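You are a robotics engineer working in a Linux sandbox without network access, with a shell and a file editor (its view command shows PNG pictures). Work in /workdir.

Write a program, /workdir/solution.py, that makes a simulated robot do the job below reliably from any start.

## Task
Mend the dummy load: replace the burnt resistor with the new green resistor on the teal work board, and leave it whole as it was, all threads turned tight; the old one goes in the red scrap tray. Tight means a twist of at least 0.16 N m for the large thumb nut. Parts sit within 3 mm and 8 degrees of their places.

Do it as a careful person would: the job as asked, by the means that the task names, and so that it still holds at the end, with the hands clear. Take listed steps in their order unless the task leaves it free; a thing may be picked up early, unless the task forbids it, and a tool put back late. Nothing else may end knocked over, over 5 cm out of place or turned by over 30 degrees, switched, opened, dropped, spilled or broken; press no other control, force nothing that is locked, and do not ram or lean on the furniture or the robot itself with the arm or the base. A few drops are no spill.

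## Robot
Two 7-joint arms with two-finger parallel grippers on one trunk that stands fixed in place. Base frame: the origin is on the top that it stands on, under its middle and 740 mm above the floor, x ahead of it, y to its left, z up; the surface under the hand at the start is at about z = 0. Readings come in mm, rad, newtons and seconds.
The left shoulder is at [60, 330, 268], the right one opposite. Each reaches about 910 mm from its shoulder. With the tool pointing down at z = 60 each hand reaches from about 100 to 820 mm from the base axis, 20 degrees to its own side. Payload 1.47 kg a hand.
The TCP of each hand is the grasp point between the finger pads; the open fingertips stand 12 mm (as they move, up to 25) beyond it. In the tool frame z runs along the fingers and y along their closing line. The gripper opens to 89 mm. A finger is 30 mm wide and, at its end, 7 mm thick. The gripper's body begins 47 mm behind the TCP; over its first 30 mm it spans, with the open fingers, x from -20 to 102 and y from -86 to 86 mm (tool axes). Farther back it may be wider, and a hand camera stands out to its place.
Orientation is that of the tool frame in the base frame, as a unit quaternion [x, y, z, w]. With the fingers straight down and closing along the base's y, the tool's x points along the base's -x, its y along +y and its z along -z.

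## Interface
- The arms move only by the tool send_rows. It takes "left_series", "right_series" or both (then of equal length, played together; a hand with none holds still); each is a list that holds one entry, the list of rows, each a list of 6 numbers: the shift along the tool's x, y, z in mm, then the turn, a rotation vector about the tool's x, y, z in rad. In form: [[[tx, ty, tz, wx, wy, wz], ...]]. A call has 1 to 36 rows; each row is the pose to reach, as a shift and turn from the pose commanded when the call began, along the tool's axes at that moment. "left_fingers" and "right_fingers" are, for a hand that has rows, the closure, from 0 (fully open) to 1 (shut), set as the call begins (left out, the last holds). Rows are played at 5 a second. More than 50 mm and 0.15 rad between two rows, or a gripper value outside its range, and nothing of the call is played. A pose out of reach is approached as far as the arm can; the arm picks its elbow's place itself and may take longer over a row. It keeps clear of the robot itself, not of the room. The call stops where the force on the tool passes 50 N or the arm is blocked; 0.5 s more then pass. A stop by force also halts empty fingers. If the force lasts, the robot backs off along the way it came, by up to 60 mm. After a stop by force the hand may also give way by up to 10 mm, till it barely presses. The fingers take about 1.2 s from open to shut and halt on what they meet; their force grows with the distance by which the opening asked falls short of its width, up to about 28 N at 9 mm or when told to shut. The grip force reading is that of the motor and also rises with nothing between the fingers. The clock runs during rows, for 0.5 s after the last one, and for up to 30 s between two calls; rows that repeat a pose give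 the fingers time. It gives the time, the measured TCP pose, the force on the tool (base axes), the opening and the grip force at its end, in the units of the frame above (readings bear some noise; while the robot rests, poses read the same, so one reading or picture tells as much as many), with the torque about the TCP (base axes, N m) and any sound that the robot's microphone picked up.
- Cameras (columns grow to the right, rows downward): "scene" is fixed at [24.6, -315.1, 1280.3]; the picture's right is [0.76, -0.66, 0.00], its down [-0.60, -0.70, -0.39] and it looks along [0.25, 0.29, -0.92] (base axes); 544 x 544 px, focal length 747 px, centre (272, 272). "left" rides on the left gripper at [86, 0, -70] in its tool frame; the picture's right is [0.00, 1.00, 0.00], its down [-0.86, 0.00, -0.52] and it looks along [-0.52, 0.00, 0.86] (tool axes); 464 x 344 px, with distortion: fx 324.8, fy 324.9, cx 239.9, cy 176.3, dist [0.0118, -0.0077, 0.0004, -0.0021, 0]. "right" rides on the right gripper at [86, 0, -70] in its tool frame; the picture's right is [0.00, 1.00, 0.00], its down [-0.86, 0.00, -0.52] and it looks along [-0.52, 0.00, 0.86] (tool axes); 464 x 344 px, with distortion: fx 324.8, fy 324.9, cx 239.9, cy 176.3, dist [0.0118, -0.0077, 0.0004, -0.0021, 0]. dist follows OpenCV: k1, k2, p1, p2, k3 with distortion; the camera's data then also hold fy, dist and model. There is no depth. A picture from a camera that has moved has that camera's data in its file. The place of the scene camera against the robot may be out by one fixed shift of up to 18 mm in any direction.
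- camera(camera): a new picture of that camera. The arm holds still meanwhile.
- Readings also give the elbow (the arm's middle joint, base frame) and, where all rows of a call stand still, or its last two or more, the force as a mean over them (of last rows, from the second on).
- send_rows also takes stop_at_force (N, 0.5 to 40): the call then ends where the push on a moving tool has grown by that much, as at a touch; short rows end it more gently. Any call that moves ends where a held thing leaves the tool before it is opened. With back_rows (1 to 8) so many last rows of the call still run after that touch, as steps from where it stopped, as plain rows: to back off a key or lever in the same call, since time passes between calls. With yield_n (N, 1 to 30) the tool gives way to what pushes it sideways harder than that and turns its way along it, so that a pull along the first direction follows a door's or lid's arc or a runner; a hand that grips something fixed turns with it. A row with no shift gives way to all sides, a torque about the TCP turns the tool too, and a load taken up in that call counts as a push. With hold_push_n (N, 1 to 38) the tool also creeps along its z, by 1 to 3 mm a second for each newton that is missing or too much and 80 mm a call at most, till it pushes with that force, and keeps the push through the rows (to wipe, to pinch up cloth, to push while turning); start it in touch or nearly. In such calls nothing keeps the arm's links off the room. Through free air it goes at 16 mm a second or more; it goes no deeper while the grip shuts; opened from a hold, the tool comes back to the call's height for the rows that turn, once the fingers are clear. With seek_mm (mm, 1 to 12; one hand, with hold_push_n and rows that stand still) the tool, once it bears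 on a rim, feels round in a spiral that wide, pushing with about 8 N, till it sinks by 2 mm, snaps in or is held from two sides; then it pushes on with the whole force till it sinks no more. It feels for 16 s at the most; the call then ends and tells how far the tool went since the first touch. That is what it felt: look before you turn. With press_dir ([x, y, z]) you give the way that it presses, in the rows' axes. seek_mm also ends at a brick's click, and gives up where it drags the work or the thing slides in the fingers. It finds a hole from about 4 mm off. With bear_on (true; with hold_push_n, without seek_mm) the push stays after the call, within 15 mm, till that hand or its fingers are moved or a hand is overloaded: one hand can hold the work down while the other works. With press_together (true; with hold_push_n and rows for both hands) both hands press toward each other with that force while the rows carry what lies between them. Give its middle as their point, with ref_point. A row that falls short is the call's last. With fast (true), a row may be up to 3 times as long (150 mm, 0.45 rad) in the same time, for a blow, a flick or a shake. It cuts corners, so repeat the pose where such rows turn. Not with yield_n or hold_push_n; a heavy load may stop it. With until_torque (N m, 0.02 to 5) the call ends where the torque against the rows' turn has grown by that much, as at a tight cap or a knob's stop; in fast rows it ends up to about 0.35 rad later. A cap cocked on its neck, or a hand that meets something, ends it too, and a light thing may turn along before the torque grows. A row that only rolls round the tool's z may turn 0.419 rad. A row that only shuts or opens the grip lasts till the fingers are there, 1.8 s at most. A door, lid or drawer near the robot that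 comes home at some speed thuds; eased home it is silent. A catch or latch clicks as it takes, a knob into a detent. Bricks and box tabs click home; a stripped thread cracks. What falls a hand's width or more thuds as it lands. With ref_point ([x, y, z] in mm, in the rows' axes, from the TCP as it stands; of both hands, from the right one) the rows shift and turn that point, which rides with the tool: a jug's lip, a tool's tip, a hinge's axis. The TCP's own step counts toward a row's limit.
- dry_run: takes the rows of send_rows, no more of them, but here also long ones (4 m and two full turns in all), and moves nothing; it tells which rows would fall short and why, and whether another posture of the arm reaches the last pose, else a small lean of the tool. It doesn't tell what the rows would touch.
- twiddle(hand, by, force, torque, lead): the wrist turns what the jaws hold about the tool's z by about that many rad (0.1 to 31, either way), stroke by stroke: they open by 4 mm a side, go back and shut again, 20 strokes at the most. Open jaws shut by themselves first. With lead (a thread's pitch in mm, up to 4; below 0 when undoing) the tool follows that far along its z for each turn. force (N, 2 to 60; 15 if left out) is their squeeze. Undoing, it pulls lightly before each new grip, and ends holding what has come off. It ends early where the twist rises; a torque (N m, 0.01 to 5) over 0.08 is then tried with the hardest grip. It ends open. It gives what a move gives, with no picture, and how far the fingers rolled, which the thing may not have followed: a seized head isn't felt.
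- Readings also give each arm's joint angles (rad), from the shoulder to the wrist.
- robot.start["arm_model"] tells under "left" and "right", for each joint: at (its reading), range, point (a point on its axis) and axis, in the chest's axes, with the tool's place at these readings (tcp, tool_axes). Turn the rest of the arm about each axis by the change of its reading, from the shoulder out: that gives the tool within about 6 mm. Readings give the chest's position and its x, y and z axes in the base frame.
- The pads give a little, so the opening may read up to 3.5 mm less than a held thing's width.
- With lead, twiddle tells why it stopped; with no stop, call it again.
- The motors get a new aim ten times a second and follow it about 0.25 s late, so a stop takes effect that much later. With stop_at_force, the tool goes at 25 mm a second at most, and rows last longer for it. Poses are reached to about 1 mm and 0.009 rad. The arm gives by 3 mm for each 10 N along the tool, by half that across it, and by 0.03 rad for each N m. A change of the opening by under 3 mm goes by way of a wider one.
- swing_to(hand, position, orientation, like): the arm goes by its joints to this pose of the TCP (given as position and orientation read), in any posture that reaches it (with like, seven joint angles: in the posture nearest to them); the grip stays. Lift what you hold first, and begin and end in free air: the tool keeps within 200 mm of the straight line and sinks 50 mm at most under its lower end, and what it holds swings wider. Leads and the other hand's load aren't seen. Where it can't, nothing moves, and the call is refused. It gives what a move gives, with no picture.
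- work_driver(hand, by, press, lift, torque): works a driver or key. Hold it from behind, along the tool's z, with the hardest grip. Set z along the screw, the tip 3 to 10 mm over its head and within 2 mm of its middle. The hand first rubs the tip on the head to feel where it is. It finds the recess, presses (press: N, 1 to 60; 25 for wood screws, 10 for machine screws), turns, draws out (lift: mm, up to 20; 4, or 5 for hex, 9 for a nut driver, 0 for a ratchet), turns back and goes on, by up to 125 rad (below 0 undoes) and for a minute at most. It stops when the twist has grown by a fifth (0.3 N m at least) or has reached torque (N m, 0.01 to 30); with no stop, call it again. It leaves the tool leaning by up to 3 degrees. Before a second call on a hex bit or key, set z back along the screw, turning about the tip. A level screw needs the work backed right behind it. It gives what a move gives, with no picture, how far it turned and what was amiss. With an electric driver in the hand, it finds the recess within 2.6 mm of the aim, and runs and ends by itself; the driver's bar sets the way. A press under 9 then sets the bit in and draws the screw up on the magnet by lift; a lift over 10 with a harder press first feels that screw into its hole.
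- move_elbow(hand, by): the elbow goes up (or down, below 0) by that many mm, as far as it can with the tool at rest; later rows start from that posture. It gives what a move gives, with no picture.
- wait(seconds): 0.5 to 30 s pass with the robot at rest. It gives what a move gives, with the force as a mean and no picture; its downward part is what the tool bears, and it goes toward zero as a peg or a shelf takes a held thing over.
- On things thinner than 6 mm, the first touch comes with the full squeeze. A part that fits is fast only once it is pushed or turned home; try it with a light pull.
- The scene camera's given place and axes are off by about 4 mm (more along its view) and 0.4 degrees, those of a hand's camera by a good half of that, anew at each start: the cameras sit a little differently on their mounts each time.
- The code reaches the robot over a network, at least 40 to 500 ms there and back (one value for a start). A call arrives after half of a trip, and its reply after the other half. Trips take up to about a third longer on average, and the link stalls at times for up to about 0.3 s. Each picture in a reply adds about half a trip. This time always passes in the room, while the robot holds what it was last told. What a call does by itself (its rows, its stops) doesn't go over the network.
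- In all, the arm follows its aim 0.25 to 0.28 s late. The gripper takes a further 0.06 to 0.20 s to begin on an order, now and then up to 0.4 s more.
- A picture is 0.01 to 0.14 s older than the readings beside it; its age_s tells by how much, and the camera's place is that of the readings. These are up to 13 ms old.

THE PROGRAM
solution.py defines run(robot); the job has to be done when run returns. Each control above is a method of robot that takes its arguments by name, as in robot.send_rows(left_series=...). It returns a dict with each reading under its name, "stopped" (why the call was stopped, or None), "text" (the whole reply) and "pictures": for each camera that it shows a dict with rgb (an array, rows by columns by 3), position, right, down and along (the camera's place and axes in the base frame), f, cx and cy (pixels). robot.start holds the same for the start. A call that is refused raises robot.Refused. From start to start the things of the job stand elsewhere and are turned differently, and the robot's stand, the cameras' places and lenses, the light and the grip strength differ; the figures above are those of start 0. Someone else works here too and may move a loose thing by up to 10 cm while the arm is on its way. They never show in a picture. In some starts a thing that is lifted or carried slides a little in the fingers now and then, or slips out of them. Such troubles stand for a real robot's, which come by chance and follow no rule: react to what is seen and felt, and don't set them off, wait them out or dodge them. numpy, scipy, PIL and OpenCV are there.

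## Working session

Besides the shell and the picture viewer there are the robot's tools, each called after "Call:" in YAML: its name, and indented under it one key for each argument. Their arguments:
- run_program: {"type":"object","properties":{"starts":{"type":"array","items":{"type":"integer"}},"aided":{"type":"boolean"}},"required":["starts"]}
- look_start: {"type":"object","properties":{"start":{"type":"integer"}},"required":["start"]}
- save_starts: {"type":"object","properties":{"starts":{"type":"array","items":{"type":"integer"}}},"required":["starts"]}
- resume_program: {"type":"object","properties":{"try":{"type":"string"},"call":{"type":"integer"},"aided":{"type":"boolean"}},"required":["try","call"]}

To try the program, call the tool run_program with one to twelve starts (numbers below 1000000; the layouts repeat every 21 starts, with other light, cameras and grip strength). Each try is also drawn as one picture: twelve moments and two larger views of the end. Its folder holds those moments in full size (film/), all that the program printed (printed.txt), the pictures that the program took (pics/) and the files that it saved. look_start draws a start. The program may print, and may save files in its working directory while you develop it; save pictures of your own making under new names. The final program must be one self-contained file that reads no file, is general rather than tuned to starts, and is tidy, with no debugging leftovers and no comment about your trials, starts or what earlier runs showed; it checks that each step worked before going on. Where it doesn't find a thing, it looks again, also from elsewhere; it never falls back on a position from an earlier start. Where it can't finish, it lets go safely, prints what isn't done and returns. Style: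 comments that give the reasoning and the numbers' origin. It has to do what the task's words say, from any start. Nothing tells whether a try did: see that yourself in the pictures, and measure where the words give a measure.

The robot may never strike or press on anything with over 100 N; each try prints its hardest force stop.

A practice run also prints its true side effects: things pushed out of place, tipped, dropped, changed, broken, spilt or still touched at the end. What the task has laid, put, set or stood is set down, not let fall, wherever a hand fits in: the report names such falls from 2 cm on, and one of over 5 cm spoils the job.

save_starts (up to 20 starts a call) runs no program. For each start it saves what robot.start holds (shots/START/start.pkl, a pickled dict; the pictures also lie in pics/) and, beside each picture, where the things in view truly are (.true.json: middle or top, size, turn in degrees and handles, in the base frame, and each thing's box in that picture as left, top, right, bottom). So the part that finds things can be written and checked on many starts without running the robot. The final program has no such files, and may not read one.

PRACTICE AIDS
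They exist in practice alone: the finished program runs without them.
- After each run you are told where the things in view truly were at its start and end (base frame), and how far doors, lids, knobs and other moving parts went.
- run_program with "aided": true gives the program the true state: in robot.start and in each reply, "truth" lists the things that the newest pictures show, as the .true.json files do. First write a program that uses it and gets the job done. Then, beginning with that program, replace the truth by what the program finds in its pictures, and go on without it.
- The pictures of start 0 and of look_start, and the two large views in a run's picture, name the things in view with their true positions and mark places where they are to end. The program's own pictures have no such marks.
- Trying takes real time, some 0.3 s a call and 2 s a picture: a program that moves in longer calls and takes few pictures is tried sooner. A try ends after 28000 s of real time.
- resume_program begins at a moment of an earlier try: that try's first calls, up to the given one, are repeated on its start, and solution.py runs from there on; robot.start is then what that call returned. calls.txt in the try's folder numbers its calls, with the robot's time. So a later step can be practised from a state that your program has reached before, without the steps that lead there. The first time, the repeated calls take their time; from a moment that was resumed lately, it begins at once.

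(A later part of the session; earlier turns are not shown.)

Call:
run_program:
  starts: [63,44,46,48,51,53,59,79,121,57,70,55]
  aided: true

```text
start 63: the program ran to its end; ended at 1027 s after 618 calls; force stops 0; side effects: none; picture: runs/028_start63/film.png
truly, at the start (base frame, mm): green resistor middle [233.0, -31.0, 41.0], turned -142.0 degrees; vented cover middle [364.0, 86.0, 68.0], turned -90.0 degrees; large thumb nut middle [364.0, 129.0, 110.0], turned -90.0 degrees; large thumb nut middle [364.0, 43.0, 110.0], turned -90.0 degrees; red scrap tray top [439.0, -119.0, 13.0], turned 90.0 degrees; dummy load base middle [364.0, 78.0, 64.0], turned -90.0 degrees; teal work board middle [374.0, 86.0, 12.0], turned -90.0 degrees; red scrap tray middle [439.0, -119.0, 22.0], turned -90.0 degrees; dummy load leaflet middle [661.0, 75.0, 133.0], turned -87.0 degrees; green t-shirt middle [329.0, -368.0, 42.0], its own corners (two of the hem, then the upper outer ends) [[293.0, -247.0, 2.0], [195.0, -401.0, 11.0], [265.0, -426.0, 11.0], [343.0, -314.0, 1.0]], the middle of its top edge [277.0, -473.0, 8.0], 12% lying open; orange t-shirt middle [278.0, 548.0, 51.0], its own corners (two of the hem, then the upper outer ends) [[279.0, 634.0, 1.0], [250.0, 596.0, 2.0], [187.0, 470.0, 1.0], [207.0, 614.0, 1.0]], the middle of its top edge [241.0, 494.0, 77.0], 11% lying open; folded blue t-shirt middle [582.0, 537.0, 29.0], turned -89.0 degrees
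truly, at the end (base frame, mm): vented cover middle [363.0, 85.0, 68.0], turned -89.0 degrees; large thumb nut middle [361.0, 129.0, 110.0], turned 37.0 degrees; large thumb nut middle [364.0, 43.0, 110.0], turned 96.0 degrees; burnt resistor middle [439.0, -119.0, 45.0], turned -90.0 degrees; red scrap tray top [440.0, -119.0, 13.0], turned 90.0 degrees; red scrap tray middle [440.0, -119.0, 22.0], turned -90.0 degrees; dummy load base middle [363.0, 78.0, 64.0], turned -88.0 degrees; teal work board middle [375.0, 86.0, 12.0], turned -90.0 degrees; dummy load leaflet middle [661.0, 75.0, 133.0], turned -87.0 degrees; green t-shirt middle [329.0, -368.0, 42.0], its own corners (two of the hem, then the upper outer ends) [[293.0, -247.0, 2.0], [195.0, -401.0, 11.0], [265.0, -426.0, 11.0], [343.0, -314.0, 1.0]], the middle of its top edge [277.0, -473.0, 8.0], 12% lying open
The first nut: it slipped out of the fingers. Trying again.
The first nut: it does not come off its stud. Trying again.
The dummy load is mended, and the burnt resistor is in the scrap tray.
wall 1501 sim 1027 pics 65

start 44: the program ran to its end; ended at 934 s after 506 calls; force stops 0; side effects: none; picture: runs/028_start44/film.png
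truly, at the start (base frame, mm): green resistor middle [271.0, 153.0, 41.0], turned -107.0 degrees; vented cover middle [364.0, 136.0, 68.0], turned -90.0 degrees; large thumb nut middle [364.0, 179.0, 110.0], turned -90.0 degrees; large thumb nut middle [364.0, 93.0, 110.0], turned -90.0 degrees; red scrap tray top [397.0, -49.0, 13.0], turned 100.0 degrees; red scrap tray middle [397.0, -49.0, 22.0], turned -80.0 degrees; folded blue t-shirt middle [582.0, 587.0, 29.0], turned -89.0 degrees; dummy load base middle [364.0, 128.0, 64.0], turned -90.0 degrees; folded blue t-shirt middle [588.0, 594.0, 10.0], turned -91.0 degrees; teal work board middle [374.0, 136.0, 12.0], turned -90.0 degrees; orange t-shirt middle [278.0, 598.0, 51.0], its own corners (two of the hem, then the upper outer ends) [[279.0, 684.0, 1.0], [250.0, 646.0, 2.0], [187.0, 520.0, 1.0], [207.0, 664.0, 1.0]], the middle of its top edge [241.0, 544.0, 77.0], 11% lying open; dummy load leaflet middle [652.0, 113.0, 133.0], turned -90.0 degrees; green t-shirt middle [329.0, -318.0, 42.0], its own corners (two of the hem, then the upper outer ends) [[293.0, -197.0, 2.0], [195.0, -351.0, 11.0], [265.0, -376.0, 11.0], [343.0, -264.0, 1.0]], the middle of its top edge [277.0, -423.0, 8.0], 12% lying open
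truly, at the end (base frame, mm): vented cover middle [364.0, 136.0, 68.0], turned -90.0 degrees; burnt resistor middle [396.0, -49.0, 45.0], turned -81.0 degrees; red scrap tray top [397.0, -49.0, 13.0], turned 100.0 degrees; red scrap tray middle [397.0, -49.0, 22.0], turned -80.0 degrees; dummy load base middle [364.0, 128.0, 64.0], turned -90.0 degrees; teal work board middle [374.0, 136.0, 12.0], turned -90.0 degrees; dummy load leaflet middle [652.0, 113.0, 133.0], turned -90.0 degrees; green t-shirt middle [329.0, -318.0, 42.0], its own corners (two of the hem, then the upper outer ends) [[293.0, -197.0, 2.0], [195.0, -351.0, 11.0], [265.0, -376.0, 11.0], [343.0, -264.0, 1.0]], the middle of its top edge [277.0, -423.0, 8.0], 12% lying open
The dummy load is mended, and the burnt resistor is in the scrap tray.
wall 1290 sim 934 pics 59

start 46: the program ran to its end; ended at 807 s after 468 calls; force stops 0; side effects: none; picture: runs/028_start46/film.png
truly, at the start (base frame, mm): green resistor middle [263.0, 20.0, 41.0], turned 32.0 degrees; vented cover middle [364.0, 36.0, 68.0], turned -90.0 degrees; large thumb nut middle [364.0, 79.0, 110.0], turned -90.0 degrees; large thumb nut middle [364.0, -7.0, 110.0], turned -90.0 degrees; red scrap tray top [219.0, -124.0, 13.0], turned -1.0 degrees; dummy load base middle [364.0, 28.0, 64.0], turned -90.0 degrees; teal work board middle [374.0, 36.0, 12.0], turned -90.0 degrees; dummy load leaflet middle [655.0, 46.0, 133.0], turned -89.0 degrees; red scrap tray middle [219.0, -124.0, 22.0], turned 179.0 degrees; green t-shirt middle [329.0, -418.0, 42.0], its own corners (two of the hem, then the upper outer ends) [[293.0, -297.0, 2.0], [195.0, -451.0, 11.0], [265.0, -476.0, 11.0],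 [343.0, -364.0, 1.0]], the middle of its top edge [277.0, -523.0, 8.0], 12% lying open; orange t-shirt middle [278.0, 498.0, 51.0], its own corners (two of the hem, then the upper outer ends) [[279.0, 584.0, 1.0], [250.0, 546.0, 2.0], [187.0, 420.0, 1.0], [207.0, 564.0, 1.0]], the middle of its top edge [241.0, 444.0, 77.0], 11% lying open; folded blue t-shirt middle [582.0, 487.0, 29.0], turned -89.0 degrees
truly, at the end (base frame, mm): vented cover middle [365.0, 36.0, 68.0], turned -90.0 degrees; large thumb nut middle [364.0, 79.0, 110.0], turned 3.0 degrees; large thumb nut middle [364.0, -7.0, 110.0], turned -35.0 degrees; burnt resistor middle [220.0, -124.0, 45.0], turned -1.0 degrees; red scrap tray top [219.0, -124.0, 13.0], turned -1.0 degrees; red scrap tray middle [219.0, -124.0, 22.0], turned 179.0 degrees; dummy load base middle [364.0, 28.0, 64.0], turned -90.0 degrees; teal work board middle [374.0, 36.0, 12.0], turned -90.0 degrees; green t-shirt middle [329.0, -418.0, 42.0], its own corners (two of the hem, then the upper outer ends) [[293.0, -297.0, 2.0], [195.0, -451.0, 11.0], [265.0, -476.0, 11.0], [343.0, -364.0, 1.0]], the middle of its top edge [277.0, -523.0, 8.0], 12% lying open
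The dummy load is mended, and the burnt resistor is in the scrap tray.
wall 1062 sim 807 pics 59

start 48: the program ran to its end; ended at 1504 s after 817 calls; force stops 0; side effects: none; picture: runs/028_start48/film.png
truly, at the start (base frame, mm): green resistor middle [328.0, -224.0, 41.0], turned -135.0 degrees; vented cover middle [364.0, 36.0, 68.0], turned -90.0 degrees; large thumb nut middle [364.0, 79.0, 110.0], turned -90.0 degrees; large thumb nut middle [364.0, -7.0, 110.0], turned -90.0 degrees; red scrap tray top [439.0, -169.0, 13.0], turned 90.0 degrees; red scrap tray middle [439.0, -169.0, 22.0], turned -90.0 degrees; dummy load base middle [364.0, 28.0, 64.0], turned -90.0 degrees; teal work board middle [374.0, 36.0, 12.0], turned -90.0 degrees; green t-shirt middle [329.0, -418.0, 42.0], its own corners (two of the hem, then the upper outer ends) [[293.0, -297.0, 2.0], [195.0, -451.0, 11.0], [265.0, -476.0, 11.0], [343.0, -364.0, 1.0]], the middle of its top edge [277.0, -523.0, 8.0], 12% lying open; dummy load leaflet middle [663.0, 51.0, 133.0], turned -90.0 degrees
truly, at the end (base frame, mm): vented cover middle [365.0, 34.0, 68.0], turned -90.0 degrees; large thumb nut middle [364.0, 78.0, 110.0], turned 37.0 degrees; large thumb nut middle [363.0, -8.0, 110.0], turned -13.0 degrees; burnt resistor middle [441.0, -167.0, 45.0], turned -105.0 degrees; red scrap tray top [440.0, -169.0, 13.0], turned 90.0 degrees; red scrap tray middle [440.0, -169.0, 22.0], turned -90.0 degrees; dummy load base middle [364.0, 27.0, 64.0], turned -91.0 degrees; teal work board middle [375.0, 36.0, 12.0], turned -90.0 degrees; dummy load leaflet middle [663.0, 51.0, 133.0], turned -90.0 degrees; green t-shirt middle [329.0, -418.0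, 42.0], its own corners (two of the hem, then the upper outer ends) [[293.0, -297.0, 2.0], [195.0, -451.0, 11.0], [265.0, -476.0, 11.0], [343.0, -364.0, 1.0]], the middle of its top edge [277.0, -523.0, 8.0], 12% lying open
The burnt resistor: it slipped out of the fingers. Trying again.
The second nut: it is not down on the cover. Trying again.
The second nut: it is not down on the cover. Trying again.
The dummy load is mended, and the burnt resistor is in the scrap tray.
wall 2239 sim 1504 pics 83

start 51: the program ran to its end; ended at 904 s after 524 calls; force stops 0; side effects: none; picture: runs/028_start51/film.png
truly, at the start (base frame, mm): green resistor middle [433.0, 95.0, 41.0], turned -176.0 degrees; vented cover middle [364.0, 36.0, 68.0], turned -90.0 degrees; large thumb nut middle [364.0, 79.0, 110.0], turned -90.0 degrees; large thumb nut middle [364.0, -7.0, 110.0], turned -90.0 degrees; red scrap tray top [229.0, -161.0, 13.0], turned 101.0 degrees; red scrap tray middle [229.0, -161.0, 22.0], turned -79.0 degrees; dummy load base middle [364.0, 28.0, 64.0], turned -90.0 degrees; teal work board middle [374.0, 36.0, 12.0], turned -90.0 degrees; green t-shirt middle [328.0, -418.0, 42.0], its own corners (two of the hem, then the upper outer ends) [[292.0, -297.0, 2.0], [195.0, -451.0, 11.0], [265.0, -476.0, 11.0], [342.0, -365.0, 1.0]], the middle of its top edge [277.0, -523.0, 8.0], 12% lying open; orange t-shirt middle [278.0, 498.0, 51.0], its own corners (two of the hem, then the upper outer ends) [[279.0, 584.0, 1.0], [250.0, 546.0, 2.0], [187.0, 420.0, 1.0], [208.0, 564.0, 1.0]], the middle of its top edge [241.0, 444.0, 77.0], 11% lying open; dummy load leaflet middle [666.0, 56.0, 133.0], turned -89.0 degrees
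truly, at the end (base frame, mm): vented cover middle [366.0, 36.0, 68.0], turned -91.0 degrees; large thumb nut middle [366.0, 79.0, 110.0], turned 3.0 degrees; large thumb nut middle [364.0, -7.0, 110.0], turned -47.0 degrees; burnt resistor middle [230.0, -161.0, 45.0], turned -79.0 degrees; red scrap tray top [229.0, -161.0, 13.0], turned 101.0 degrees; red scrap tray middle [229.0, -161.0, 22.0], turned -79.0 degrees; dummy load base middle [365.0, 28.0, 64.0], turned -91.0 degrees; green t-shirt middle [328.0, -418.0, 42.0], its own corners (two of the hem, then the upper outer ends) [[292.0, -297.0, 2.0], [195.0, -451.0, 11.0], [265.0, -476.0, 11.0], [342.0, -365.0, 1.0]], the middle of its top edge [277.0, -523.0, 8.0], 12% lying open; teal work board middle [374.0, 36.0, 12.0], turned -90.0 degrees
The cover: it slipped out of the fingers. Trying again.
The second nut: it slipped out of the fingers. Trying again.
The second nut: stopped in row 1 (left hand): the held thing left the tool; the commanded pose is now the measured one. Trying again.
The dummy load is mended, and the burnt resistor is in the scrap tray.
wall 1196 sim 904 pics 64

start 53: the program ran to its end; ended at 828 s after 503 calls; force stops 0; side effects: none; picture: runs/028_start53/film.png
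truly, at the start (base frame, mm): green resistor middle [351.0, 163.0, 41.0], turned 104.0 degrees; vented cover middle [314.0, 36.0, 68.0], turned -90.0 degrees; large thumb nut middle [314.0, 79.0, 110.0], turned -90.0 degrees; large thumb nut middle [314.0, -7.0, 110.0], turned -90.0 degrees; red scrap tray top [326.0, -180.0, 13.0], turned -157.0 degrees; dummy load base middle [314.0, 28.0, 64.0], turned -90.0 degrees; teal work board middle [324.0, 36.0, 12.0], turned -90.0 degrees; dummy load leaflet middle [612.0, 73.0, 133.0], turned -90.0 degrees; red scrap tray middle [326.0, -180.0, 22.0], turned 23.0 degrees; green t-shirt middle [278.0, -418.0, 42.0], its own corners (two of the hem, then the upper outer ends) [[242.0, -297.0, 2.0], [145.0, -451.0, 11.0], [215.0, -476.0, 11.0], [292.0, -365.0, 1.0]], the middle of its top edge [227.0, -523.0, 8.0], 12% lying open
truly, at the end (base frame, mm): vented cover middle [315.0, 36.0, 68.0], turned -90.0 degrees; large thumb nut middle [314.0, 79.0, 110.0], turned 10.0 degrees; large thumb nut middle [314.0, -7.0, 110.0], turned 102.0 degrees; burnt resistor middle [326.0, -180.0, 45.0], turned 23.0 degrees; red scrap tray top [326.0, -180.0, 13.0], turned -157.0 degrees; red scrap tray middle [326.0, -180.0, 22.0], turned 23.0 degrees; dummy load base middle [314.0, 28.0, 64.0], turned -90.0 degrees; green t-shirt middle [278.0, -418.0, 42.0], its own corners (two of the hem, then the upper outer ends) [[242.0, -297.0, 2.0], [145.0, -451.0, 11.0], [215.0, -476.0, 11.0], [292.0, -365.0, 1.0]], the middle of its top edge [227.0, -523.0, 8.0], 12% lying open; teal work board middle [324.0, 36.0, 12.0], turned -90.0 degrees; dummy load leaflet middle [612.0, 73.0, 133.0], turned -90.0 degrees
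The first nut: it slipped out of the fingers. Trying again.
The first nut: stopped in row 2 (left hand): the held thing left the tool; the commanded pose is now the measured one. Trying again.
The first nut: it slipped out of the fingers. Trying again.
The dummy load is mended, and the burnt resistor is in the scrap tray.
wall 1093 sim 828 pics 63

start 59: the program ran to its end; ended at 1415 s after 811 calls; force stops 0; side effects: none; picture: runs/028_start59/film.png
truly, at the start (base frame, mm): green resistor middle [243.0, 52.0, 41.0], turned 65.0 degrees; vented cover middle [364.0, 36.0, 68.0], turned -90.0 degrees; large thumb nut middle [364.0, 79.0, 110.0], turned -90.0 degrees; large thumb nut middle [364.0, -7.0, 110.0], turned -90.0 degrees; red scrap tray top [363.0, -203.0, 13.0], turned 146.0 degrees; red scrap tray middle [363.0, -203.0, 22.0], turned -34.0 degrees; dummy load base middle [364.0, 28.0, 64.0], turned -90.0 degrees; teal work board middle [374.0, 36.0, 12.0], turned -90.0 degrees; dummy load leaflet middle [656.0, 57.0, 133.0], turned -93.0 degrees; green t-shirt middle [329.0, -418.0, 42.0], its own corners (two of the hem, then the upper outer ends) [[293.0, -297.0, 2.0], [195.0, -451.0, 11.0], [265.0, -476.0, 11.0], [343.0, -364.0, 1.0]], the middle of its top edge [277.0, -523.0, 8.0], 12% lying open
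truly, at the end (base frame, mm): vented cover middle [365.0, 35.0, 68.0], turned -90.0 degrees; large thumb nut middle [364.0, 79.0, 110.0], turned 21.0 degrees; large thumb nut middle [364.0, -7.0, 110.0], turned -40.0 degrees; burnt resistor middle [343.0, -218.0, 23.0], turned -125.0 degrees; red scrap tray top [363.0, -203.0, 13.0], turned 146.0 degrees; red scrap tray middle [363.0, -203.0, 22.0], turned -34.0 degrees; green t-shirt middle [329.0, -418.0, 42.0], its own corners (two of the hem, then the upper outer ends) [[293.0, -297.0, 2.0], [195.0, -451.0, 11.0], [265.0, -476.0, 11.0], [343.0, -364.0, 1.0]], the middle of its top edge [277.0, -523.0, 8.0], 12% lying open; dummy load base middle [364.0, 28.0, 64.0], turned -90.0 degrees; teal work board middle [374.0, 36.0, 12.0], turned -90.0 degrees
The first nut: it slipped out of the fingers. Trying again.
The first nut: stopped in row 1 (left hand): the held thing left the tool; the commanded pose is now the measured one. Trying again.
The burnt resistor: it slipped out of the fingers. Trying again.
The burnt resistor: stopped in row 1 (left hand): the held thing left the tool; the commanded pose is now the measured one. Trying again.
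The burnt resistor: the fingers could not get round it. Trying again.
The burnt resistor: the fingers could not get round it. Trying again.
The burnt resistor: the fingers could not get round it. Trying again.
The burnt resistor: the fingers could not get round it. Trying again.
The burnt resistor: the fingers could not get round it. Trying again.
The dummy load is mended, and the burnt resistor is in the scrap tray.
wall 1905 sim 1415 pics 136

start 79: the program ran to its end; ended at 1035 s after 642 calls; force stops 0; side effects: none; picture: runs/028_start79/film.png
truly, at the start (base frame, mm): green resistor middle [305.0, -136.0, 41.0], turned -114.0 degrees; vented cover middle [364.0, 136.0, 68.0], turned -90.0 degrees; large thumb nut middle [364.0, 179.0, 110.0], turned -90.0 degrees; large thumb nut middle [364.0, 93.0, 110.0], turned -90.0 degrees; red scrap tray top [210.0, -13.0, 12.0], turned -81.0 degrees; dummy load base middle [364.0, 128.0, 64.0], turned -90.0 degrees; teal work board middle [374.0, 136.0, 12.0], turned -90.0 degrees; red scrap tray middle [209.0, -13.0, 21.0], turned 99.0 degrees; orange t-shirt middle [278.0, 598.0, 51.0], its own corners (two of the hem, then the upper outer ends) [[279.0, 684.0, 1.0], [250.0, 646.0, 2.0], [187.0, 520.0, 1.0], [208.0, 664.0, 1.0]], the middle of its top edge [241.0, 544.0, 77.0], 11% lying open; green t-shirt middle [328.0, -318.0, 42.0], its own corners (two of the hem, then the upper outer ends) [[292.0, -197.0, 2.0], [195.0, -351.0, 11.0], [265.0, -376.0, 11.0], [342.0, -265.0, 1.0]], the middle of its top edge [277.0, -423.0, 8.0], 12% lying open; dummy load leaflet middle [667.0, 54.0, 133.0], turned -91.0 degrees
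truly, at the end (base frame, mm): vented cover middle [365.0, 136.0, 68.0], turned -90.0 degrees; large thumb nut middle [364.0, 179.0, 110.0], turned -4.0 degrees; large thumb nut middle [364.0, 93.0, 110.0], turned 36.0 degrees; burnt resistor middle [176.0, -6.0, 17.0], turned 11.0 degrees; red scrap tray top [208.0, -13.0, 12.0], turned -82.0 degrees; red scrap tray middle [206.0, -13.0, 21.0], turned 98.0 degrees; dummy load base middle [364.0, 128.0, 64.0], turned -90.0 degrees; teal work board middle [374.0, 136.0, 12.0], turned -90.0 degrees; green t-shirt middle [328.0, -318.0, 42.0], its own corners (two of the hem, then the upper outer ends) [[292.0, -197.0, 2.0], [195.0, -351.0, 11.0], [265.0, -376.0, 11.0], [342.0, -265.0, 1.0]], the middle of its top edge [277.0, -423.0, 8.0], 12% lying open
The burnt resistor: it is not in the tray. Trying again.
The new resistor: it slipped out of the fingers. Trying again.
The first nut: it slipped out of the fingers. Trying again.
The first nut: stopped in row 1 (left hand): the held thing left the tool; the commanded pose is now the measured one. Trying again.
The second nut: it slipped out of the fingers. Trying again.
The dummy load is mended, and the burnt resistor is in the scrap tray.
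wall 1490 sim 1034 pics 91

start 121: the program ran to its end; ended at 1159 s after 577 calls; force stops 0; side effects: none; picture: runs/028_start121/film.png
truly, at the start (base frame, mm): green resistor middle [305.0, -136.0, 41.0], turned -114.0 degrees; vented cover middle [364.0, 136.0, 68.0], turned -90.0 degrees; large thumb nut middle [364.0, 179.0, 110.0], turned -90.0 degrees; large thumb nut middle [364.0, 93.0, 110.0], turned -90.0 degrees; red scrap tray top [210.0, -13.0, 12.0], turned -81.0 degrees; dummy load base middle [364.0, 128.0, 64.0], turned -90.0 degrees; teal work board middle [374.0, 136.0, 12.0], turned -90.0 degrees; green t-shirt middle [329.0, -318.0, 42.0], its own corners (two of the hem, then the upper outer ends) [[293.0, -197.0, 2.0], [195.0, -351.0, 11.0], [265.0, -376.0, 11.0], [343.0, -264.0, 1.0]], the middle of its top edge [277.0, -423.0, 8.0], 12% lying open; red scrap tray middle [209.0, -13.0, 21.0], turned 99.0 degrees; dummy load leaflet middle [667.0, 54.0, 133.0], turned -91.0 degrees
truly, at the end (base frame, mm): vented cover middle [364.0, 136.0, 68.0], turned -90.0 degrees; large thumb nut middle [364.0, 179.0, 110.0], turned -9.0 degrees; burnt resistor middle [177.0, -14.0, 17.0], turned -173.0 degrees; red scrap tray top [207.0, -13.0, 12.0], turned -82.0 degrees; red scrap tray middle [206.0, -13.0, 21.0], turned 98.0 degrees; dummy load base middle [364.0, 128.0, 64.0], turned -90.0 degrees; teal work board middle [374.0, 136.0, 12.0], turned -90.0 degrees; green t-shirt middle [329.0, -318.0, 42.0], its own corners (two of the hem, then the upper outer ends) [[293.0, -197.0, 2.0], [195.0, -351.0, 11.0], [265.0, -376.0, 11.0], [343.0, -264.0, 1.0]], the middle of its top edge [277.0, -423.0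, 8.0], 12% lying open
The burnt resistor: it is not in the tray. Trying again.
The burnt resistor: the fingers could not get round it. Trying again.
The dummy load is mended, and the burnt resistor is in the scrap tray.
wall 1609 sim 1159 pics 80

start 57: the program ran to its end; ended at 895 s after 501 calls; force stops 0; side effects: none; picture: runs/028_start57/film.png
truly, at the start (base frame, mm): green resistor middle [365.0, 166.0, 41.0], turned -32.0 degrees; vented cover middle [314.0, 36.0, 68.0], turned -90.0 degrees; large thumb nut middle [314.0, 79.0, 110.0], turned -90.0 degrees; large thumb nut middle [314.0, -7.0, 110.0], turned -90.0 degrees; red scrap tray top [337.0, -181.0, 13.0], turned 163.0 degrees; dummy load base middle [314.0, 28.0, 64.0], turned -90.0 degrees; teal work board middle [324.0, 36.0, 12.0], turned -90.0 degrees; red scrap tray middle [337.0, -181.0, 22.0], turned -17.0 degrees; dummy load leaflet middle [615.0, 78.0, 133.0], turned -89.0 degrees; green t-shirt middle [278.0, -418.0, 42.0], its own corners (two of the hem, then the upper outer ends) [[242.0, -297.0, 2.0], [145.0, -451.0, 11.0], [215.0, -476.0, 11.0], [292.0, -365.0, 1.0]], the middle of its top edge [227.0, -523.0, 8.0], 12% lying open; orange t-shirt middle [228.0, 498.0, 51.0], its own corners (two of the hem, then the upper outer ends) [[229.0, 584.0, 1.0], [200.0, 546.0, 2.0], [137.0, 420.0, 1.0], [158.0, 564.0, 1.0]], the middle of its top edge [191.0, 444.0, 77.0], 11% lying open
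truly, at the end (base frame, mm): vented cover middle [314.0, 37.0, 68.0], turned -90.0 degrees; large thumb nut middle [313.0, -6.0, 110.0], turned -29.0 degrees; burnt resistor middle [337.0, -180.0, 45.0], turned -17.0 degrees; red scrap tray top [337.0, -181.0, 13.0], turned 163.0 degrees; red scrap tray middle [337.0, -181.0, 22.0], turned -17.0 degrees; dummy load base middle [314.0, 29.0, 64.0], turned -90.0 degrees; green t-shirt middle [278.0, -418.0, 42.0], its own corners (two of the hem, then the upper outer ends) [[242.0, -297.0, 2.0], [145.0, -451.0, 11.0], [215.0, -476.0, 11.0], [292.0, -365.0, 1.0]], the middle of its top edge [227.0, -523.0, 8.0], 12% lying open; teal work board middle [324.0, 36.0, 12.0], turned -90.0 degrees; dummy load leaflet middle [615.0, 78.0, 133.0], turned -89.0 degrees
The dummy load is mended, and the burnt resistor is in the scrap tray.
wall 1239 sim 895 pics 63

start 70: the program ran to its end; ended at 1150 s after 660 calls; force stops 0; side effects: none; picture: runs/028_start70/film.png
truly, at the start (base frame, mm): green resistor middle [447.0, -40.0, 41.0], turned -38.0 degrees; vented cover middle [364.0, -14.0, 68.0], turned -90.0 degrees; large thumb nut middle [364.0, 29.0, 110.0], turned -90.0 degrees; large thumb nut middle [364.0, -57.0, 110.0], turned -90.0 degrees; red scrap tray top [217.0, -215.0, 13.0], turned -120.0 degrees; dummy load base middle [364.0, -22.0, 64.0], turned -90.0 degrees; teal work board middle [374.0, -14.0, 12.0], turned -90.0 degrees; red scrap tray middle [217.0, -215.0, 22.0], turned 60.0 degrees; dummy load leaflet middle [662.0, -4.0, 133.0], turned -91.0 degrees; green t-shirt middle [329.0, -468.0, 42.0], its own corners (two of the hem, then the upper outer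 ends) [[293.0, -347.0, 2.0], [195.0, -501.0, 11.0], [265.0, -526.0, 11.0], [343.0, -414.0, 1.0]], the middle of its top edge [277.0, -573.0, 8.0], 12% lying open; orange t-shirt middle [278.0, 448.0, 51.0], its own corners (two of the hem, then the upper outer ends) [[279.0, 534.0, 1.0], [250.0, 496.0, 2.0], [187.0, 370.0, 1.0], [207.0, 514.0, 1.0]], the middle of its top edge [241.0, 394.0, 77.0], 11% lying open
truly, at the end (base frame, mm): vented cover middle [363.0, -14.0, 68.0], turned -91.0 degrees; large thumb nut middle [364.0, 28.0, 110.0], turned 141.0 degrees; large thumb nut middle [362.0, -58.0, 110.0], turned 118.0 degrees; burnt resistor middle [217.0, -216.0, 45.0], turned -120.0 degrees; red scrap tray top [218.0, -216.0, 13.0], turned -120.0 degrees; red scrap tray middle [218.0, -216.0, 22.0], turned 60.0 degrees; dummy load base middle [363.0, -23.0, 64.0], turned -91.0 degrees; green t-shirt middle [329.0, -468.0, 42.0], its own corners (two of the hem, then the upper outer ends) [[293.0, -347.0, 2.0], [195.0, -501.0, 11.0], [265.0, -526.0, 11.0], [343.0, -414.0, 1.0]], the middle of its top edge [277.0, -573.0, 8.0], 12% lying open; teal work board middle [374.0, -15.0, 12.0], turned -90.0 degrees
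The second nut: it is not down on the cover. Trying again.
The dummy load is mended, and the burnt resistor is in the scrap tray.
wall 1737 sim 1150 pics 74

start 55: the program ran to its end; ended at 942 s after 563 calls; force stops 0; side effects: none; picture: runs/028_start55/film.png
truly, at the start (base frame, mm): green resistor middle [272.0, 107.0, 41.0], turned 67.0 degrees; vented cover middle [364.0, 86.0, 68.0], turned -90.0 degrees; large thumb nut middle [364.0, 129.0, 110.0], turned -90.0 degrees; large thumb nut middle [364.0, 43.0, 110.0], turned -90.0 degrees; red scrap tray top [439.0, -119.0, 13.0], turned 90.0 degrees; red scrap tray middle [439.0, -119.0, 22.0], turned -90.0 degrees; dummy load base middle [364.0, 78.0, 64.0], turned -90.0 degrees; teal work board middle [374.0, 86.0, 12.0], turned -90.0 degrees; dummy load leaflet middle [652.0, 49.0, 133.0], turned -90.0 degrees; green t-shirt middle [329.0, -368.0, 42.0], its own corners (two of the hem, then the upper outer ends) [[293.0, -247.0, 2.0], [195.0, -401.0, 11.0], [265.0, -426.0, 11.0], [343.0, -314.0, 1.0]], the middle of its top edge [277.0, -473.0, 8.0], 12% lying open
truly, at the end (base frame, mm): vented cover middle [364.0, 85.0, 68.0], turned -90.0 degrees; large thumb nut middle [364.0, 43.0, 110.0], turned 97.0 degrees; burnt resistor middle [438.0, -119.0, 45.0], turned -90.0 degrees; red scrap tray top [439.0, -119.0, 13.0], turned 90.0 degrees; red scrap tray middle [439.0, -119.0, 22.0], turned -90.0 degrees; dummy load leaflet middle [652.0, 49.0, 133.0], turned -90.0 degrees; dummy load base middle [364.0, 78.0, 64.0], turned -90.0 degrees; teal work board middle [374.0, 86.0, 12.0], turned -90.0 degrees; green t-shirt middle [329.0, -368.0, 42.0], its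 own corners (two of the hem, then the upper outer ends) [[293.0, -247.0, 2.0], [195.0, -401.0, 11.0], [265.0, -426.0, 11.0], [343.0, -314.0, 1.0]], the middle of its top edge [277.0, -473.0, 8.0], 12% lying open
The cover: it slipped out of the fingers. Trying again.
The first nut: it slipped out of the fingers. Trying again.
The first nut: stopped in row 1 (left hand): the held thing left the tool; the commanded pose is now the measured one. Trying again.
The first nut: it has to be stood up first. Trying again.
The dummy load is mended, and the burnt resistor is in the scrap tray.
wall 1319 sim 942 pics 73
```

```bash
cd /workdir && grep -n "!!\|^== " runs/028_start48/log.txt | tail -30; echo; grep -n "!!\|^== " runs/028_start70/log.txt | tail -14; echo; grep -n "!!\|^== " runs/028_start63/log.txt | tail -40
```

```text
190:== t324 pick_up cover
206:== t350 lay_down cover
220:== t371 reach_for burnt resistor
223:== t375 pick_up burnt resistor
230:  !! put_in_tray Setback('it slipped out of the fingers')
253:== t415 reach_for burnt resistor
256:== t420 pick_up burnt resistor
279:== t445 put_in_tray burnt resistor
297:== t469 reach_for new resistor
300:== t473 pick_up new resistor
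315:== t495 insert new resistor
335:== t520 reach_for cover
338:== t524 pick_up cover
353:== t548 insert cover
373:== t573 reach_for first nut
376:== t577 pick_up first nut
401:== t603 insert first nut
465:== t734 screw_on first nut
492:== t778 reach_for second nut
495:== t783 pick_up second nut
508:== t798 insert second nut
572:  !! screw_on Setback('it is not down on the cover')
586:== t943 reach_for second nut
636:== t1051 pick_up second nut
669:== t1081 insert second nut
735:  !! screw_on Setback('it is not down on the cover')
749:== t1227 reach_for second nut
807:== t1349 pick_up second nut
816:== t1357 insert second nut
879:== t1482 screw_on second nut

318:== t484 pick_up cover
335:== t510 insert cover
355:== t536 reach_for first nut
358:== t540 pick_up first nut
376:== t558 insert first nut
434:== t678 screw_on first nut
449:== t698 reach_for second nut
452:== t702 pick_up second nut
465:== t716 insert second nut
532:  !! screw_on Setback('it is not down on the cover')
546:== t859 reach_for second nut
594:== t961 pick_up second nut
645:== t1005 insert second nut
708:== t1127 screw_on second nut

44:== t47 reach_for first nut
85:  !! pick_up Setback('it slipped out of the fingers')
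101:== t146 reach_for first nut
187:  !! pick_up Setback('it does not come off its stud')
203:== t323 reach_for first nut
233:== t381 pick_up first nut
251:== t407 lay_down first nut
266:== t425 reach_for second nut
306:== t506 pick_up second nut
320:== t526 lay_down second nut
338:== t543 reach_for cover
341:== t547 pick_up cover
357:== t570 lay_down cover
371:== t588 reach_for burnt resistor
374:== t591 pick_up burnt resistor
400:== t616 put_in_tray burnt resistor
418:== t636 reach_for new resistor
421:== t640 pick_up new resistor
435:== t657 insert new resistor
455:== t678 reach_for cover
458:== t682 pick_up cover
473:== t703 insert cover
496:== t732 reach_for first nut
499:== t735 pick_up first nut
512:== t749 insert first nut
577:== t867 screw_on first nut
592:== t884 reach_for second nut
595:== t888 pick_up second nut
607:== t900 insert second nut
666:== t1010 screw_on second nut
```

```bash
cd /workdir && sed -n '492,600p' runs/028_start48/log.txt | cut -c1-260
```

```text
== t778 reach_for second nut
#439 t780.7 send_rows {'left_fingers': 1.0} p [425.5 -84.1  36.4] yaw -75 q3 0.2 q7 -0.3 F [0.  0.  0.6] Tz 0.01 w 25.7 
#440 t782.6 send_rows {'stop_at_force': 15} p [424.9 -83.6  61.8] yaw -75 q3 0.3 q7 -0.3 F [-0.4 -0.3 -0.4] Tz -0.02 w 25.7 
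== t783 pick_up second nut
#441 t784.2 send_rows {} p [425.6 -84.1 113.9] yaw -75 q3 0.3 q7 -0.4 F [-0.8  0.1  0.3] Tz 0.01 w 25.7 
#442 t785.6 send_rows {} p [445.3 -83.9 113.8] yaw -75 q3 0.3 q7 -0.4 F [-0.6 -0.1 -0.4] Tz 0.0 w 25.7 
#443 t787.3 send_rows {} p [445.4  -6.5 113.6] yaw -75 q3 0.3 q7 -0.5 F [ 0.5 -0.4 -1. ] Tz 0.04 w 25.7 
#444 t789.1 send_rows {} p [444.8  -6.  176.7] yaw -75 q3 0.3 q7 -0.5 F [ 0.1 -0.1 -1.1] Tz 0.01 w 25.7 
#445 t790.9 send_rows {} p [363.2  -7.8 178.1] yaw -75 q3 0.3 q7 -0.5 F [ 0.4  0.2 -0.4] Tz 0.01 w 25.7 
PIC 59 screw_on>insert>measure_grip
  grip [ 0.1 -0.1 17.5] err [0.3 0.2 0.2] tilt 1
#447 t793.4 send_rows {'stop_at_force': 6} p [363.3  -6.9 152. ] yaw -75 q3 0.3 q7 -0.5 F [ 0.9  0.  -0.3] Tz 0.03 w 25.7 
PIC 60 screw_on>insert>measure_grip
  grip [ 0.1 -0.1 17.5] err [0.4 0.1 0.1] tilt 1
#449 t795.0 send_rows {'stop_at_force': 6} p [363.3  -6.9 150. ] yaw -75 q3 0.3 q7 -0.5 F [-0.2 -0.7 -0.5] Tz -0.01 w 25.7 
#450 t797.5 send_rows {'stop_at_force': 6.5} p [364.1  -7.2 136.2] yaw -75 q3 0.3 q7 -0.4 F [1.2 0.2 0.3] Tz 0.0 w 25.7 ["stopped in row 9 (left hand): the force on the tool changed by as much as was asked; the commanded pose now lies on the row's line, as far
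== t798 insert second nut
#451 t798.9 send_rows {'left_fingers': 0.55} p [364.1  -7.2 136.2] yaw -75 q3 0.3 q7 -0.4 F [ 0.1 -0.1  0.6] Tz 0.0 w 39.7 
#452 t800.1 send_rows {} p [365.1  -6.9 136.3] yaw -75 q3 0.3 q7 -0.5 F [1.  0.4 0.3] Tz 0.01 w 39.7 
#453 t802.5 send_rows {} p [364.3  -7.9 136.5] yaw 87 q3 0.2 q7 2.4 F [ 0.4 -0.7  0.3] Tz 0.01 w 39.7 
#454 t804.0 send_rows {'left_fingers': 1.0} p [363.9  -7.6 136.3] yaw 87 q3 0.2 q7 2.4 F [ 0.4 -0.2  0.6] Tz -0.02 w 23.9 
#455 t807.2 send_rows {'until_torque': 0.1} p [364.8  -7.  135.5] yaw 177 q3 0.4 q7 -2.3 F [ 0.2 -0.3 -0.2] Tz -0.02 w 23.9 
#456 t808.6 send_rows {'left_fingers': 0.6} p [364.8  -7.  135.5] yaw 177 q3 0.4 q7 -2.3 F [ 0.6  0.5 -0.2] Tz -0.01 w 36.4 
#457 t811.8 send_rows {} p [363.7  -6.4 136. ] yaw 87 q3 0.3 q7 2.4 F [-0.7  0.1  1. ] Tz 0.01 w 36.4 
#458 t813.4 send_rows {'left_fingers': 1.0} p [363.8  -6.5 136. ] yaw 87 q3 0.3 q7 2.4 F [ 0.4 -0.4  0.1] Tz 0.02 w 23.9 
#459 t816.5 send_rows {'until_torque': 0.1} p [363.9  -7.  135.4] yaw 177 q3 0.5 q7 -2.3 F [-2.1 -0.5  0.5] Tz 0.03 w 23.9 
#460 t817.9 send_rows {'left_fingers': 0.6} p [364.4  -6.8 135.6] yaw 178 q3 0.5 q7 -2.3 F [-0.3 -1.1 -0.5] Tz 0.02 w 36.5 
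#461 t821.1 send_rows {} p [364.3  -7.6 134.9] yaw 87 q3 0.3 q7 2.4 F [-0.4 -1.   0.4] Tz 0.0 w 36.5 
#462 t822.6 send_rows {'left_fingers': 1.0} p [363.8  -7.6 135.2] yaw 87 q3 0.3 q7 2.4 F [-0.3  0.3  0.7] Tz 0.0 w 24.0 
#463 t825.8 send_rows {'until_torque': 0.1} p [364.3  -7.1 134.5] yaw 178 q3 0.5 q7 -2.3 F [ 2.2  1.1 -0.2] Tz 0.05 w 24.0 
#464 t827.2 send_rows {'left_fingers': 0.6} p [363.5  -7.5 134.6] yaw 177 q3 0.5 q7 -2.3 F [ 0.1 -0.1 -0.3] Tz 0.02 w 36.5 
#465 t830.3 send_rows {} p [363.1  -7.2 134.3] yaw 87 q3 0.3 q7 2.4 F [0.5 0.4 0.5] Tz -0.01 w 36.5 
#466 t831.9 send_rows {'left_fingers': 1.0} p [363.9  -7.3 134.5] yaw 87 q3 0.3 q7 2.4 F [ 2.4 -0.3 -0.2] Tz 0.0 w 24.3 
#467 t835.1 send_rows {'until_torque': 0.1} p [364.3  -7.1 133.9] yaw 177 q3 0.5 q7 -2.3 F [ 0.9 -0.1 -0.3] Tz -0.05 w 24.3 
#468 t837.0 send_rows {'left_fingers': 0.6} p [364.3  -7.1 133.8] yaw 177 q3 0.5 q7 -2.3 F [-0.7 -0.3  0.6] Tz 0.0 w 36.2 
#469 t840.2 send_rows {} p [364.3  -6.8 134.9] yaw 87 q3 0.3 q7 2.4 F [ 0.5 -0.1  0.6] Tz 0.0 w 36.2 
#470 t841.8 send_rows {'left_fingers': 1.0} p [364.   -7.3 134.7] yaw 87 q3 0.3 q7 2.4 F [-0.3  0.1  0.7] Tz 0.02 w 24.1 
#471 t844.9 send_rows {'until_torque': 0.1} p [364.   -6.9 133.8] yaw 177 q3 0.5 q7 -2.3 F [-1.3  0.1  2.8] Tz 0.01 w 24.1 
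#472 t846.1 send_rows {'left_fingers': 0.6} p [364.4  -7.6 132.1] yaw 177 q3 0.5 q7 -2.3 F [-0.9  0.7  0.1] Tz 0.02 w 36.6 
#473 t849.3 send_rows {} p [363.6  -6.9 133.3] yaw 87 q3 0.3 q7 2.4 F [ 0.  -0.3 -0.1] Tz -0.02 w 36.6 
#474 t850.9 send_rows {'left_fingers': 1.0} p [363.8  -7.  133.5] yaw 87 q3 0.3 q7 2.4 F [ 0.3 -0.4  0.2] Tz 0.03 w 23.9 
#475 t854.0 send_rows {'until_torque': 0.1} p [364.1  -7.1 132.8] yaw 177 q3 0.5 q7 -2.3 F [-1.8  0.6  3. ] Tz -0.02 w 23.9 
#476 t855.4 send_rows {'left_fingers': 0.6} p [364.6  -6.  131.8] yaw 177 q3 0.5 q7 -2.3 F [ 0.4 -0.2  0.9] Tz 0.01 w 36.3 
#477 t858.6 send_rows {} p [364.8  -7.1 132.5] yaw 87 q3 0.3 q7 2.4 F [-0.2 -0.3  0.5] Tz -0.03 w 36.3 
#478 t860.2 send_rows {'left_fingers': 1.0} p [364.1  -7.3 132.3] yaw 87 q3 0.3 q7 2.4 F [-2.6  0.5  1. ] Tz 0.03 w 24.1 
#479 t864.1 send_rows {'until_torque': 0.1} p [364.3  -7.1 131.7] yaw 178 q3 0.5 q7 -2.3 F [ 1.3 -2.1  0.5] Tz -0.03 w 24.1 
#480 t866.2 send_rows {'left_fingers': 0.6} p [364.2  -7.1 132. ] yaw 178 q3 0.5 q7 -2.3 F [-0.2 -0.1  0.4] Tz 0.03 w 36.2 
#481 t869.6 send_rows {} p [364.5  -7.4 131.8] yaw 87 q3 0.3 q7 2.4 F [-0.5  0.1  0.4] Tz -0.01 w 36.2 
#482 t871.2 send_rows {'left_fingers': 1.0} p [364.2  -7.6 131.9] yaw 87 q3 0.3 q7 2.4 F [-0.5  0.   0.2] Tz 0.03 w 24.2 
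#483 t874.4 send_rows {'until_torque': 0.1} p [364.5  -7.2 131.3] yaw 177 q3 0.5 q7 -2.3 F [-2.5 -0.2  3.2] Tz 0.08 w 24.2 
#484 t876.2 send_rows {'left_fingers': 0.6} p [364.5  -7.2 131.2] yaw 177 q3 0.5 q7 -2.3 F [ 0.5  0.9 -0.6] Tz -0.01 w 36.5 
#485 t879.4 send_rows {} p [363.8  -7.5 131.2] yaw 87 q3 0.3 q7 2.4 F [ 0.3 -1.1  0.2] Tz 0.0 w 36.5 
#486 t880.8 send_rows {'left_fingers': 1.0} p [364.1  -7.5 131.1] yaw 87 q3 0.3 q7 2.4 F [ 0.3 -0.1 -0.4] Tz 0.02 w 23.9 
#487 t882.0 send_rows {'until_torque': 0.1} p [363.9  -7.6 131. ] yaw 72 q3 0.3 q7 2.1 F [ 0.3 -1.2  0.7] Tz -0.12 w 23.9 ['stopped in row 3 (left hand): the torque grew by the amount asked; the commanded pose is now the measured one']
#488 t883.4 send_rows {'left_fingers': 0.6} p [363.9  -7.6 131. ] yaw 73 q3 0.3 q7 2.1 F [ 0.9  0.  -0.6] Tz -0.04 w 36.4 
#489 t887.5 send_rows {} p [364.   -6.9 131.6] yaw -48 q3 0.4 q7 0.0 F [-0.9 -0.2  0. ] Tz -0.02 w 36.4 
#490 t900.4 twiddle {'hand': 'left', 'by': 6, 'torque': 0.27, 'lead': 1.0} p [364.1  -7.2 131.5] yaw -68 q3 0.4 q7 -0.3 F [ 0.6 -0.2  0.3] Tz 0.0 w 39.3 ['fingers rolled: 0.192', 'strokes: 2', 'stopped: the twist at the wrist rose to the torque asked for']
#491 t904.2 send_rows {} p [363.9  -7.  129.5] yaw 44 q3 0.3 q7 1.6 F [-0.3  0.9  0.4] Tz 0.03 w 39.3 
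#492 t905.7 send_rows {'left_fingers': 1.0} p [363.9  -7.  129.5] yaw 44 q3 0.3 q7 1.6 F [-0.6  0.1 -0.1] Tz -0.01 w 26.1 
#493 t906.7 send_rows {} p [364.   -6.9 129.3] yaw 41 q3 0.3 q7 1.6 F [-1.2 -2.6  0. ] Tz 0.18 w 26.1 
#494 t907.6 send_rows {} p [364.3  -6.7 129.1] yaw 39 q3 0.3 q7 1.5 F [-1.8 -1.4  0.2] Tz 0.1 w 25.4 
#495 t908.6 send_rows {} p [364.5  -6.7 128.7] yaw 36 q3 0.3 q7 1.5 F [ 0.5 -1.9 -0.8] Tz 0.08 w 25.4 
#496 t910.3 send_rows {} p [364.1  -6.6 128.7] yaw 32 q3 0.3 q7 1.4 F [ 0.6 -1.5 -4.6] Tz -0.05 w 25.4 
#497 t911.2 send_rows {} p [363.9  -6.  128.9] yaw 30 q3 0.4 q7 1.4 F [ 0.3 -0.6 -4.8] Tz 0.05 w 25.4 
#498 t912.2 send_rows {} p [364.1  -6.  129.1] yaw 27 q3 0.4 q7 1.3 F [ 0.2  0.5 -5.3] Tz 0.02 w 24.8 
#499 t913.1 send_rows {} p [363.9  -6.3 128.9] yaw 24 q3 0.4 q7 1.3 F [ 1.3 -1.1 -6.5] Tz 0.0 w 24.5 
#500 t914.1 send_rows {} p [363.3  -6.6 128.7] yaw 21 q3 0.4 q7 1.2 F [-3.1  0.2 -2.5] Tz 0.17 w 24.0 
#501 t915.1 send_rows {} p [364.1  -6.5 128.8] yaw 19 q3 0.4 q7 1.2 F [-2.6  2.4 -2.7] Tz 0.26 w 24.0 
#502 t916.0 send_rows {} p [363.9  -6.3 129. ] yaw 16 q3 0.4 q7 1.1 F [-2.6  0.4 -2.1] Tz 0.29 w 24.0 
#503 t917.1 send_rows {} p [363.9  -6.4 129. ] yaw 13 q3 0.4 q7 1.1 F [-4.   1.9 -2.2] Tz 0.44 w 24.0 
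#504 t918.1 send_rows {} p [363.8  -6.4 128.9] yaw 11 q3 0.4 q7 1.0 F [-3.2  2.3 -1.7] Tz 0.51 w 24.4 
#505 t919.1 send_rows {} p [363.3  -6.5 129. ] yaw 8 q3 0.4 q7 1.0 F [-3.1  1.5 -1.9] Tz 0.55 w 24.4 
#506 t920.1 send_rows {} p [362.9  -6.2 129.2] yaw 5 q3 0.4 q7 0.9 F [-2.5  1.5 -4.4] Tz 0.44 w 24.4 
#507 t921.1 send_rows {} p [364.1  -6.3 129.3] yaw 2 q3 0.4 q7 0.9 F [-3.5  2.3 -3. ] Tz 0.4 w 24.9 
#508 t923.5 send_rows {'left_fingers': 0.6} p [364.1  -6.5 127.8] yaw 1 q3 0.4 q7 0.9 F [-0.1 -0.4  1.2] Tz -0.02 w 35.6 
#510 t925.3 send_rows {} p [360.8  -6.7 215.7] yaw 1 q3 0.4 q7 0.8 F [ 0.1  0.  -0.1] Tz 0.0 w 35.6 
#511 t926.2 swing_to {'hand': 'left'} p [364.2  -7.4 214.3] yaw 1 q3 0.4 q7 0.8 F [-0.2  0.3 -0.5] Tz 0.03 w 35.6 
#512 t928.6 send_rows {} p [364.8  -7.3 215. ] yaw -48 q3 0.4 q7 -0.0 F [-0.4 -0.4 -0.2] Tz 0.06 w 35.6 
PIC 61 screw_on>confirm_home>find>confirm
  cand second nut [('1.22/1.00', [360.7, -6.7, 112.4], [0.0, 0.0, 1.0]), ('1.22/0.99', [360.7, -6.7, 112.4], [0.0, 0.0, 1.0]), ('1.81/0.43', [359.1, -5.1, 107.6], [0.0, 0.0, -1.0])] err [ 0.7 -0.7  0. ] tilt 0
  !! screw_on Setback('it is not down on the cover')
#514 t931.3 send_rows {} p [360.1 132.6 327.4] yaw -34 q3 0.2 q7 -0.1 F [-0.8 -0.6 -0.7] Tz 0.01 w 35.6 
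#515 t932.5 swing_to {'hand': 'left'} p [359.7 130.9 327.4] yaw -34 q3 0.0 q7 -0.0 F [-0.4  1.1 -0.4] Tz 0.02 w 35.6 
#517 t934.8 send_rows {} p [366.5  -8.  215.2] yaw -48 q3 0.2 q7 -0.0 F [ 0.1 -0.2 -0.1] Tz 0.01 w 35.6 
PIC 62 find>confirm
  cand second nut [('1.22/1.00', [360.3, -6.5, 112.4], [0.0, 0.0, 1.0]), ('1.22/0.99', [360.3, -6.5, 112.4], [0.0, 0.0, 1.0]), ('1.80/0.44', [358.5, -4.9, 107.6], [0.0, 0.0, -1.0])] err [ 0.3 -0.5  0. ] tilt 0
#520 t936.9 send_rows {'left_fingers': 0.47} p [366.7  -7.8 215.4] yaw -48 q3 0.2 q7 -0.0 F [ 0.1  0.1 -0.1] Tz 0.01 w 47.0 
#521 t940.1 send_rows {'stop_at_force': 6} p [365.1  -8.4 160. ] yaw -48 q3 0.2 q7 0.0 F [0.4 0.  0.5] Tz 0.01 w 47.0 
PIC 63 pick_up>reach_for>stays
  cand second nut [('1.28/0.99', [360.4, -6.3, 112.4], [0.0, 0.0, 1.0]), ('1.28/0.99', [360.4, -6.3, 112.4], [0.0, 0.0, 1.0]), ('1.11/0.71', [361.8, -7.7, 115.3], [0.52, -0.51, 0.68])] err [ 0.4 -0.3  0. ] tilt 0
#523 t942.8 send_rows {'stop_at_force': 6} p [363.6  -7.4 134.9] yaw -48 q3 0.2 q7 0.0 F [-0.8 -0.5  0.9] Tz -0.02 w 47.0 
PIC 64 pick_up>reach_for>stays
  cand second nut [('1.29/0.93', [360.2, -6.2, 112.4], [0.0, 0.0, 1.0]), ('1.29/0.91', [360.2, -6.2, 112.4], [0.0, 0.0, 1.0]), ('1.11/0.51', [363.2, -9.4, 115.5], [0.7, -0.71, 0.0])] err [ 0.2 -0.2  0. ] tilt 0
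  grasp second nut [364.2  -7.3 116.2] [0.0, 0.0, 1.0] off [ 0.  0. 18.] yaw -48 pitch 0 w 25 False err [ 4.2 -1.3  3.8] tilt 0
== t943 reach_for second nut
#525 t945.5 send_rows {} p [364.8  -8.  134.1] yaw 177 q3 0.3 q7 -2.3 F [0.2 0.  0.6] Tz 0.0 w 47.0 
#526 t947.2 send_rows {'left_fingers': 1.0} p [364.5  -6.6 134. ] yaw 177 q3 0.3 q7 -2.3 F [0.5 3.3 1.1] Tz 0.16 w 25.1 
#527 t950.4 send_rows {} p [360.6  -9.6 133.8] yaw 86 q3 0.2 q7 2.4 F [-4.4 -2.4  0.5] Tz -0.01 w 24.0 
#528 t952.2 send_rows {'left_fingers': 0.6} p [360.2  -9.7 133.6] yaw 86 q3 0.2 q7 2.4 F [-0.3 -0.3 -0.2] Tz -0.05 w 36.2 
#529 t955.5 send_rows {} p [363.6  -7.4 135. ] yaw 177 q3 0.4 q7 -2.3 F [0.9 0.5 0. ] Tz -0.01 w 36.2 
#530 t957.0 send_rows {'left_fingers': 1.0} p [363.9  -6.4 135.1] yaw 177 q3 0.4 q7 -2.3 F [-0.7  0.9  0.9] Tz 0.0 w 24.0 
#531 t960.3 send_rows {} p [361.   -9.5 135.2] yaw 86 q3 0.2 q7 2.4 F [-3.7 -5.8  0.1] Tz -0.04 w 24.0 
#532 t962.1 send_rows {'left_fingers': 0.6} p [360.2  -9.5 135.3] yaw 87 q3 0.2 q7 2.4 F [-0.3  0.3  0. ] Tz 0.0 w 36.1 
#533 t965.4 send_rows {} p [364.2  -6.8 136.4] yaw 177 q3 0.4 q7 -2.3 F [-0.6  0.5  0.2] Tz 0.0 w 36.1 
#534 t967.0 send_rows {'left_fingers': 1.0} p [364.1  -6.4 136.3] yaw 177 q3 0.4 q7 -2.3 F [0.1 0.3 0.3] Tz 0.01 w 24.1 
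#535 t970.2 send_rows {} p [361.   -9.6 136.6] yaw 87 q3 0.3 q7 2.4 F [-3.6 -3.4  0.4] Tz -0.04 w 24.1 
#536 t972.2 send_rows {'stop_at_force': 3} p [360.6  -9.6 136.4] yaw 87 q3 0.3 q7 2.4 F [-2.   0.9  0.4] Tz 0.0 w 24.1 ["stopped in row 6 (left hand): the force on the tool changed by as much as was asked; the commanded pose now lies on the row's line, as far 
#537 t973.4 send_rows {} p [360.6  -9.6 136.4] yaw 87 q3 0.3 q7 2.4 F [-3.   0.9 -0.9] Tz 0.02 w 24.1 
#538 t974.7 send_rows {'left_fingers': 0.6} p [361.4  -9.8 137. ] yaw 87 q3 0.3 q7 2.4 F [-0.3  0.3  0.6] Tz -0.01 w 36.3 
```

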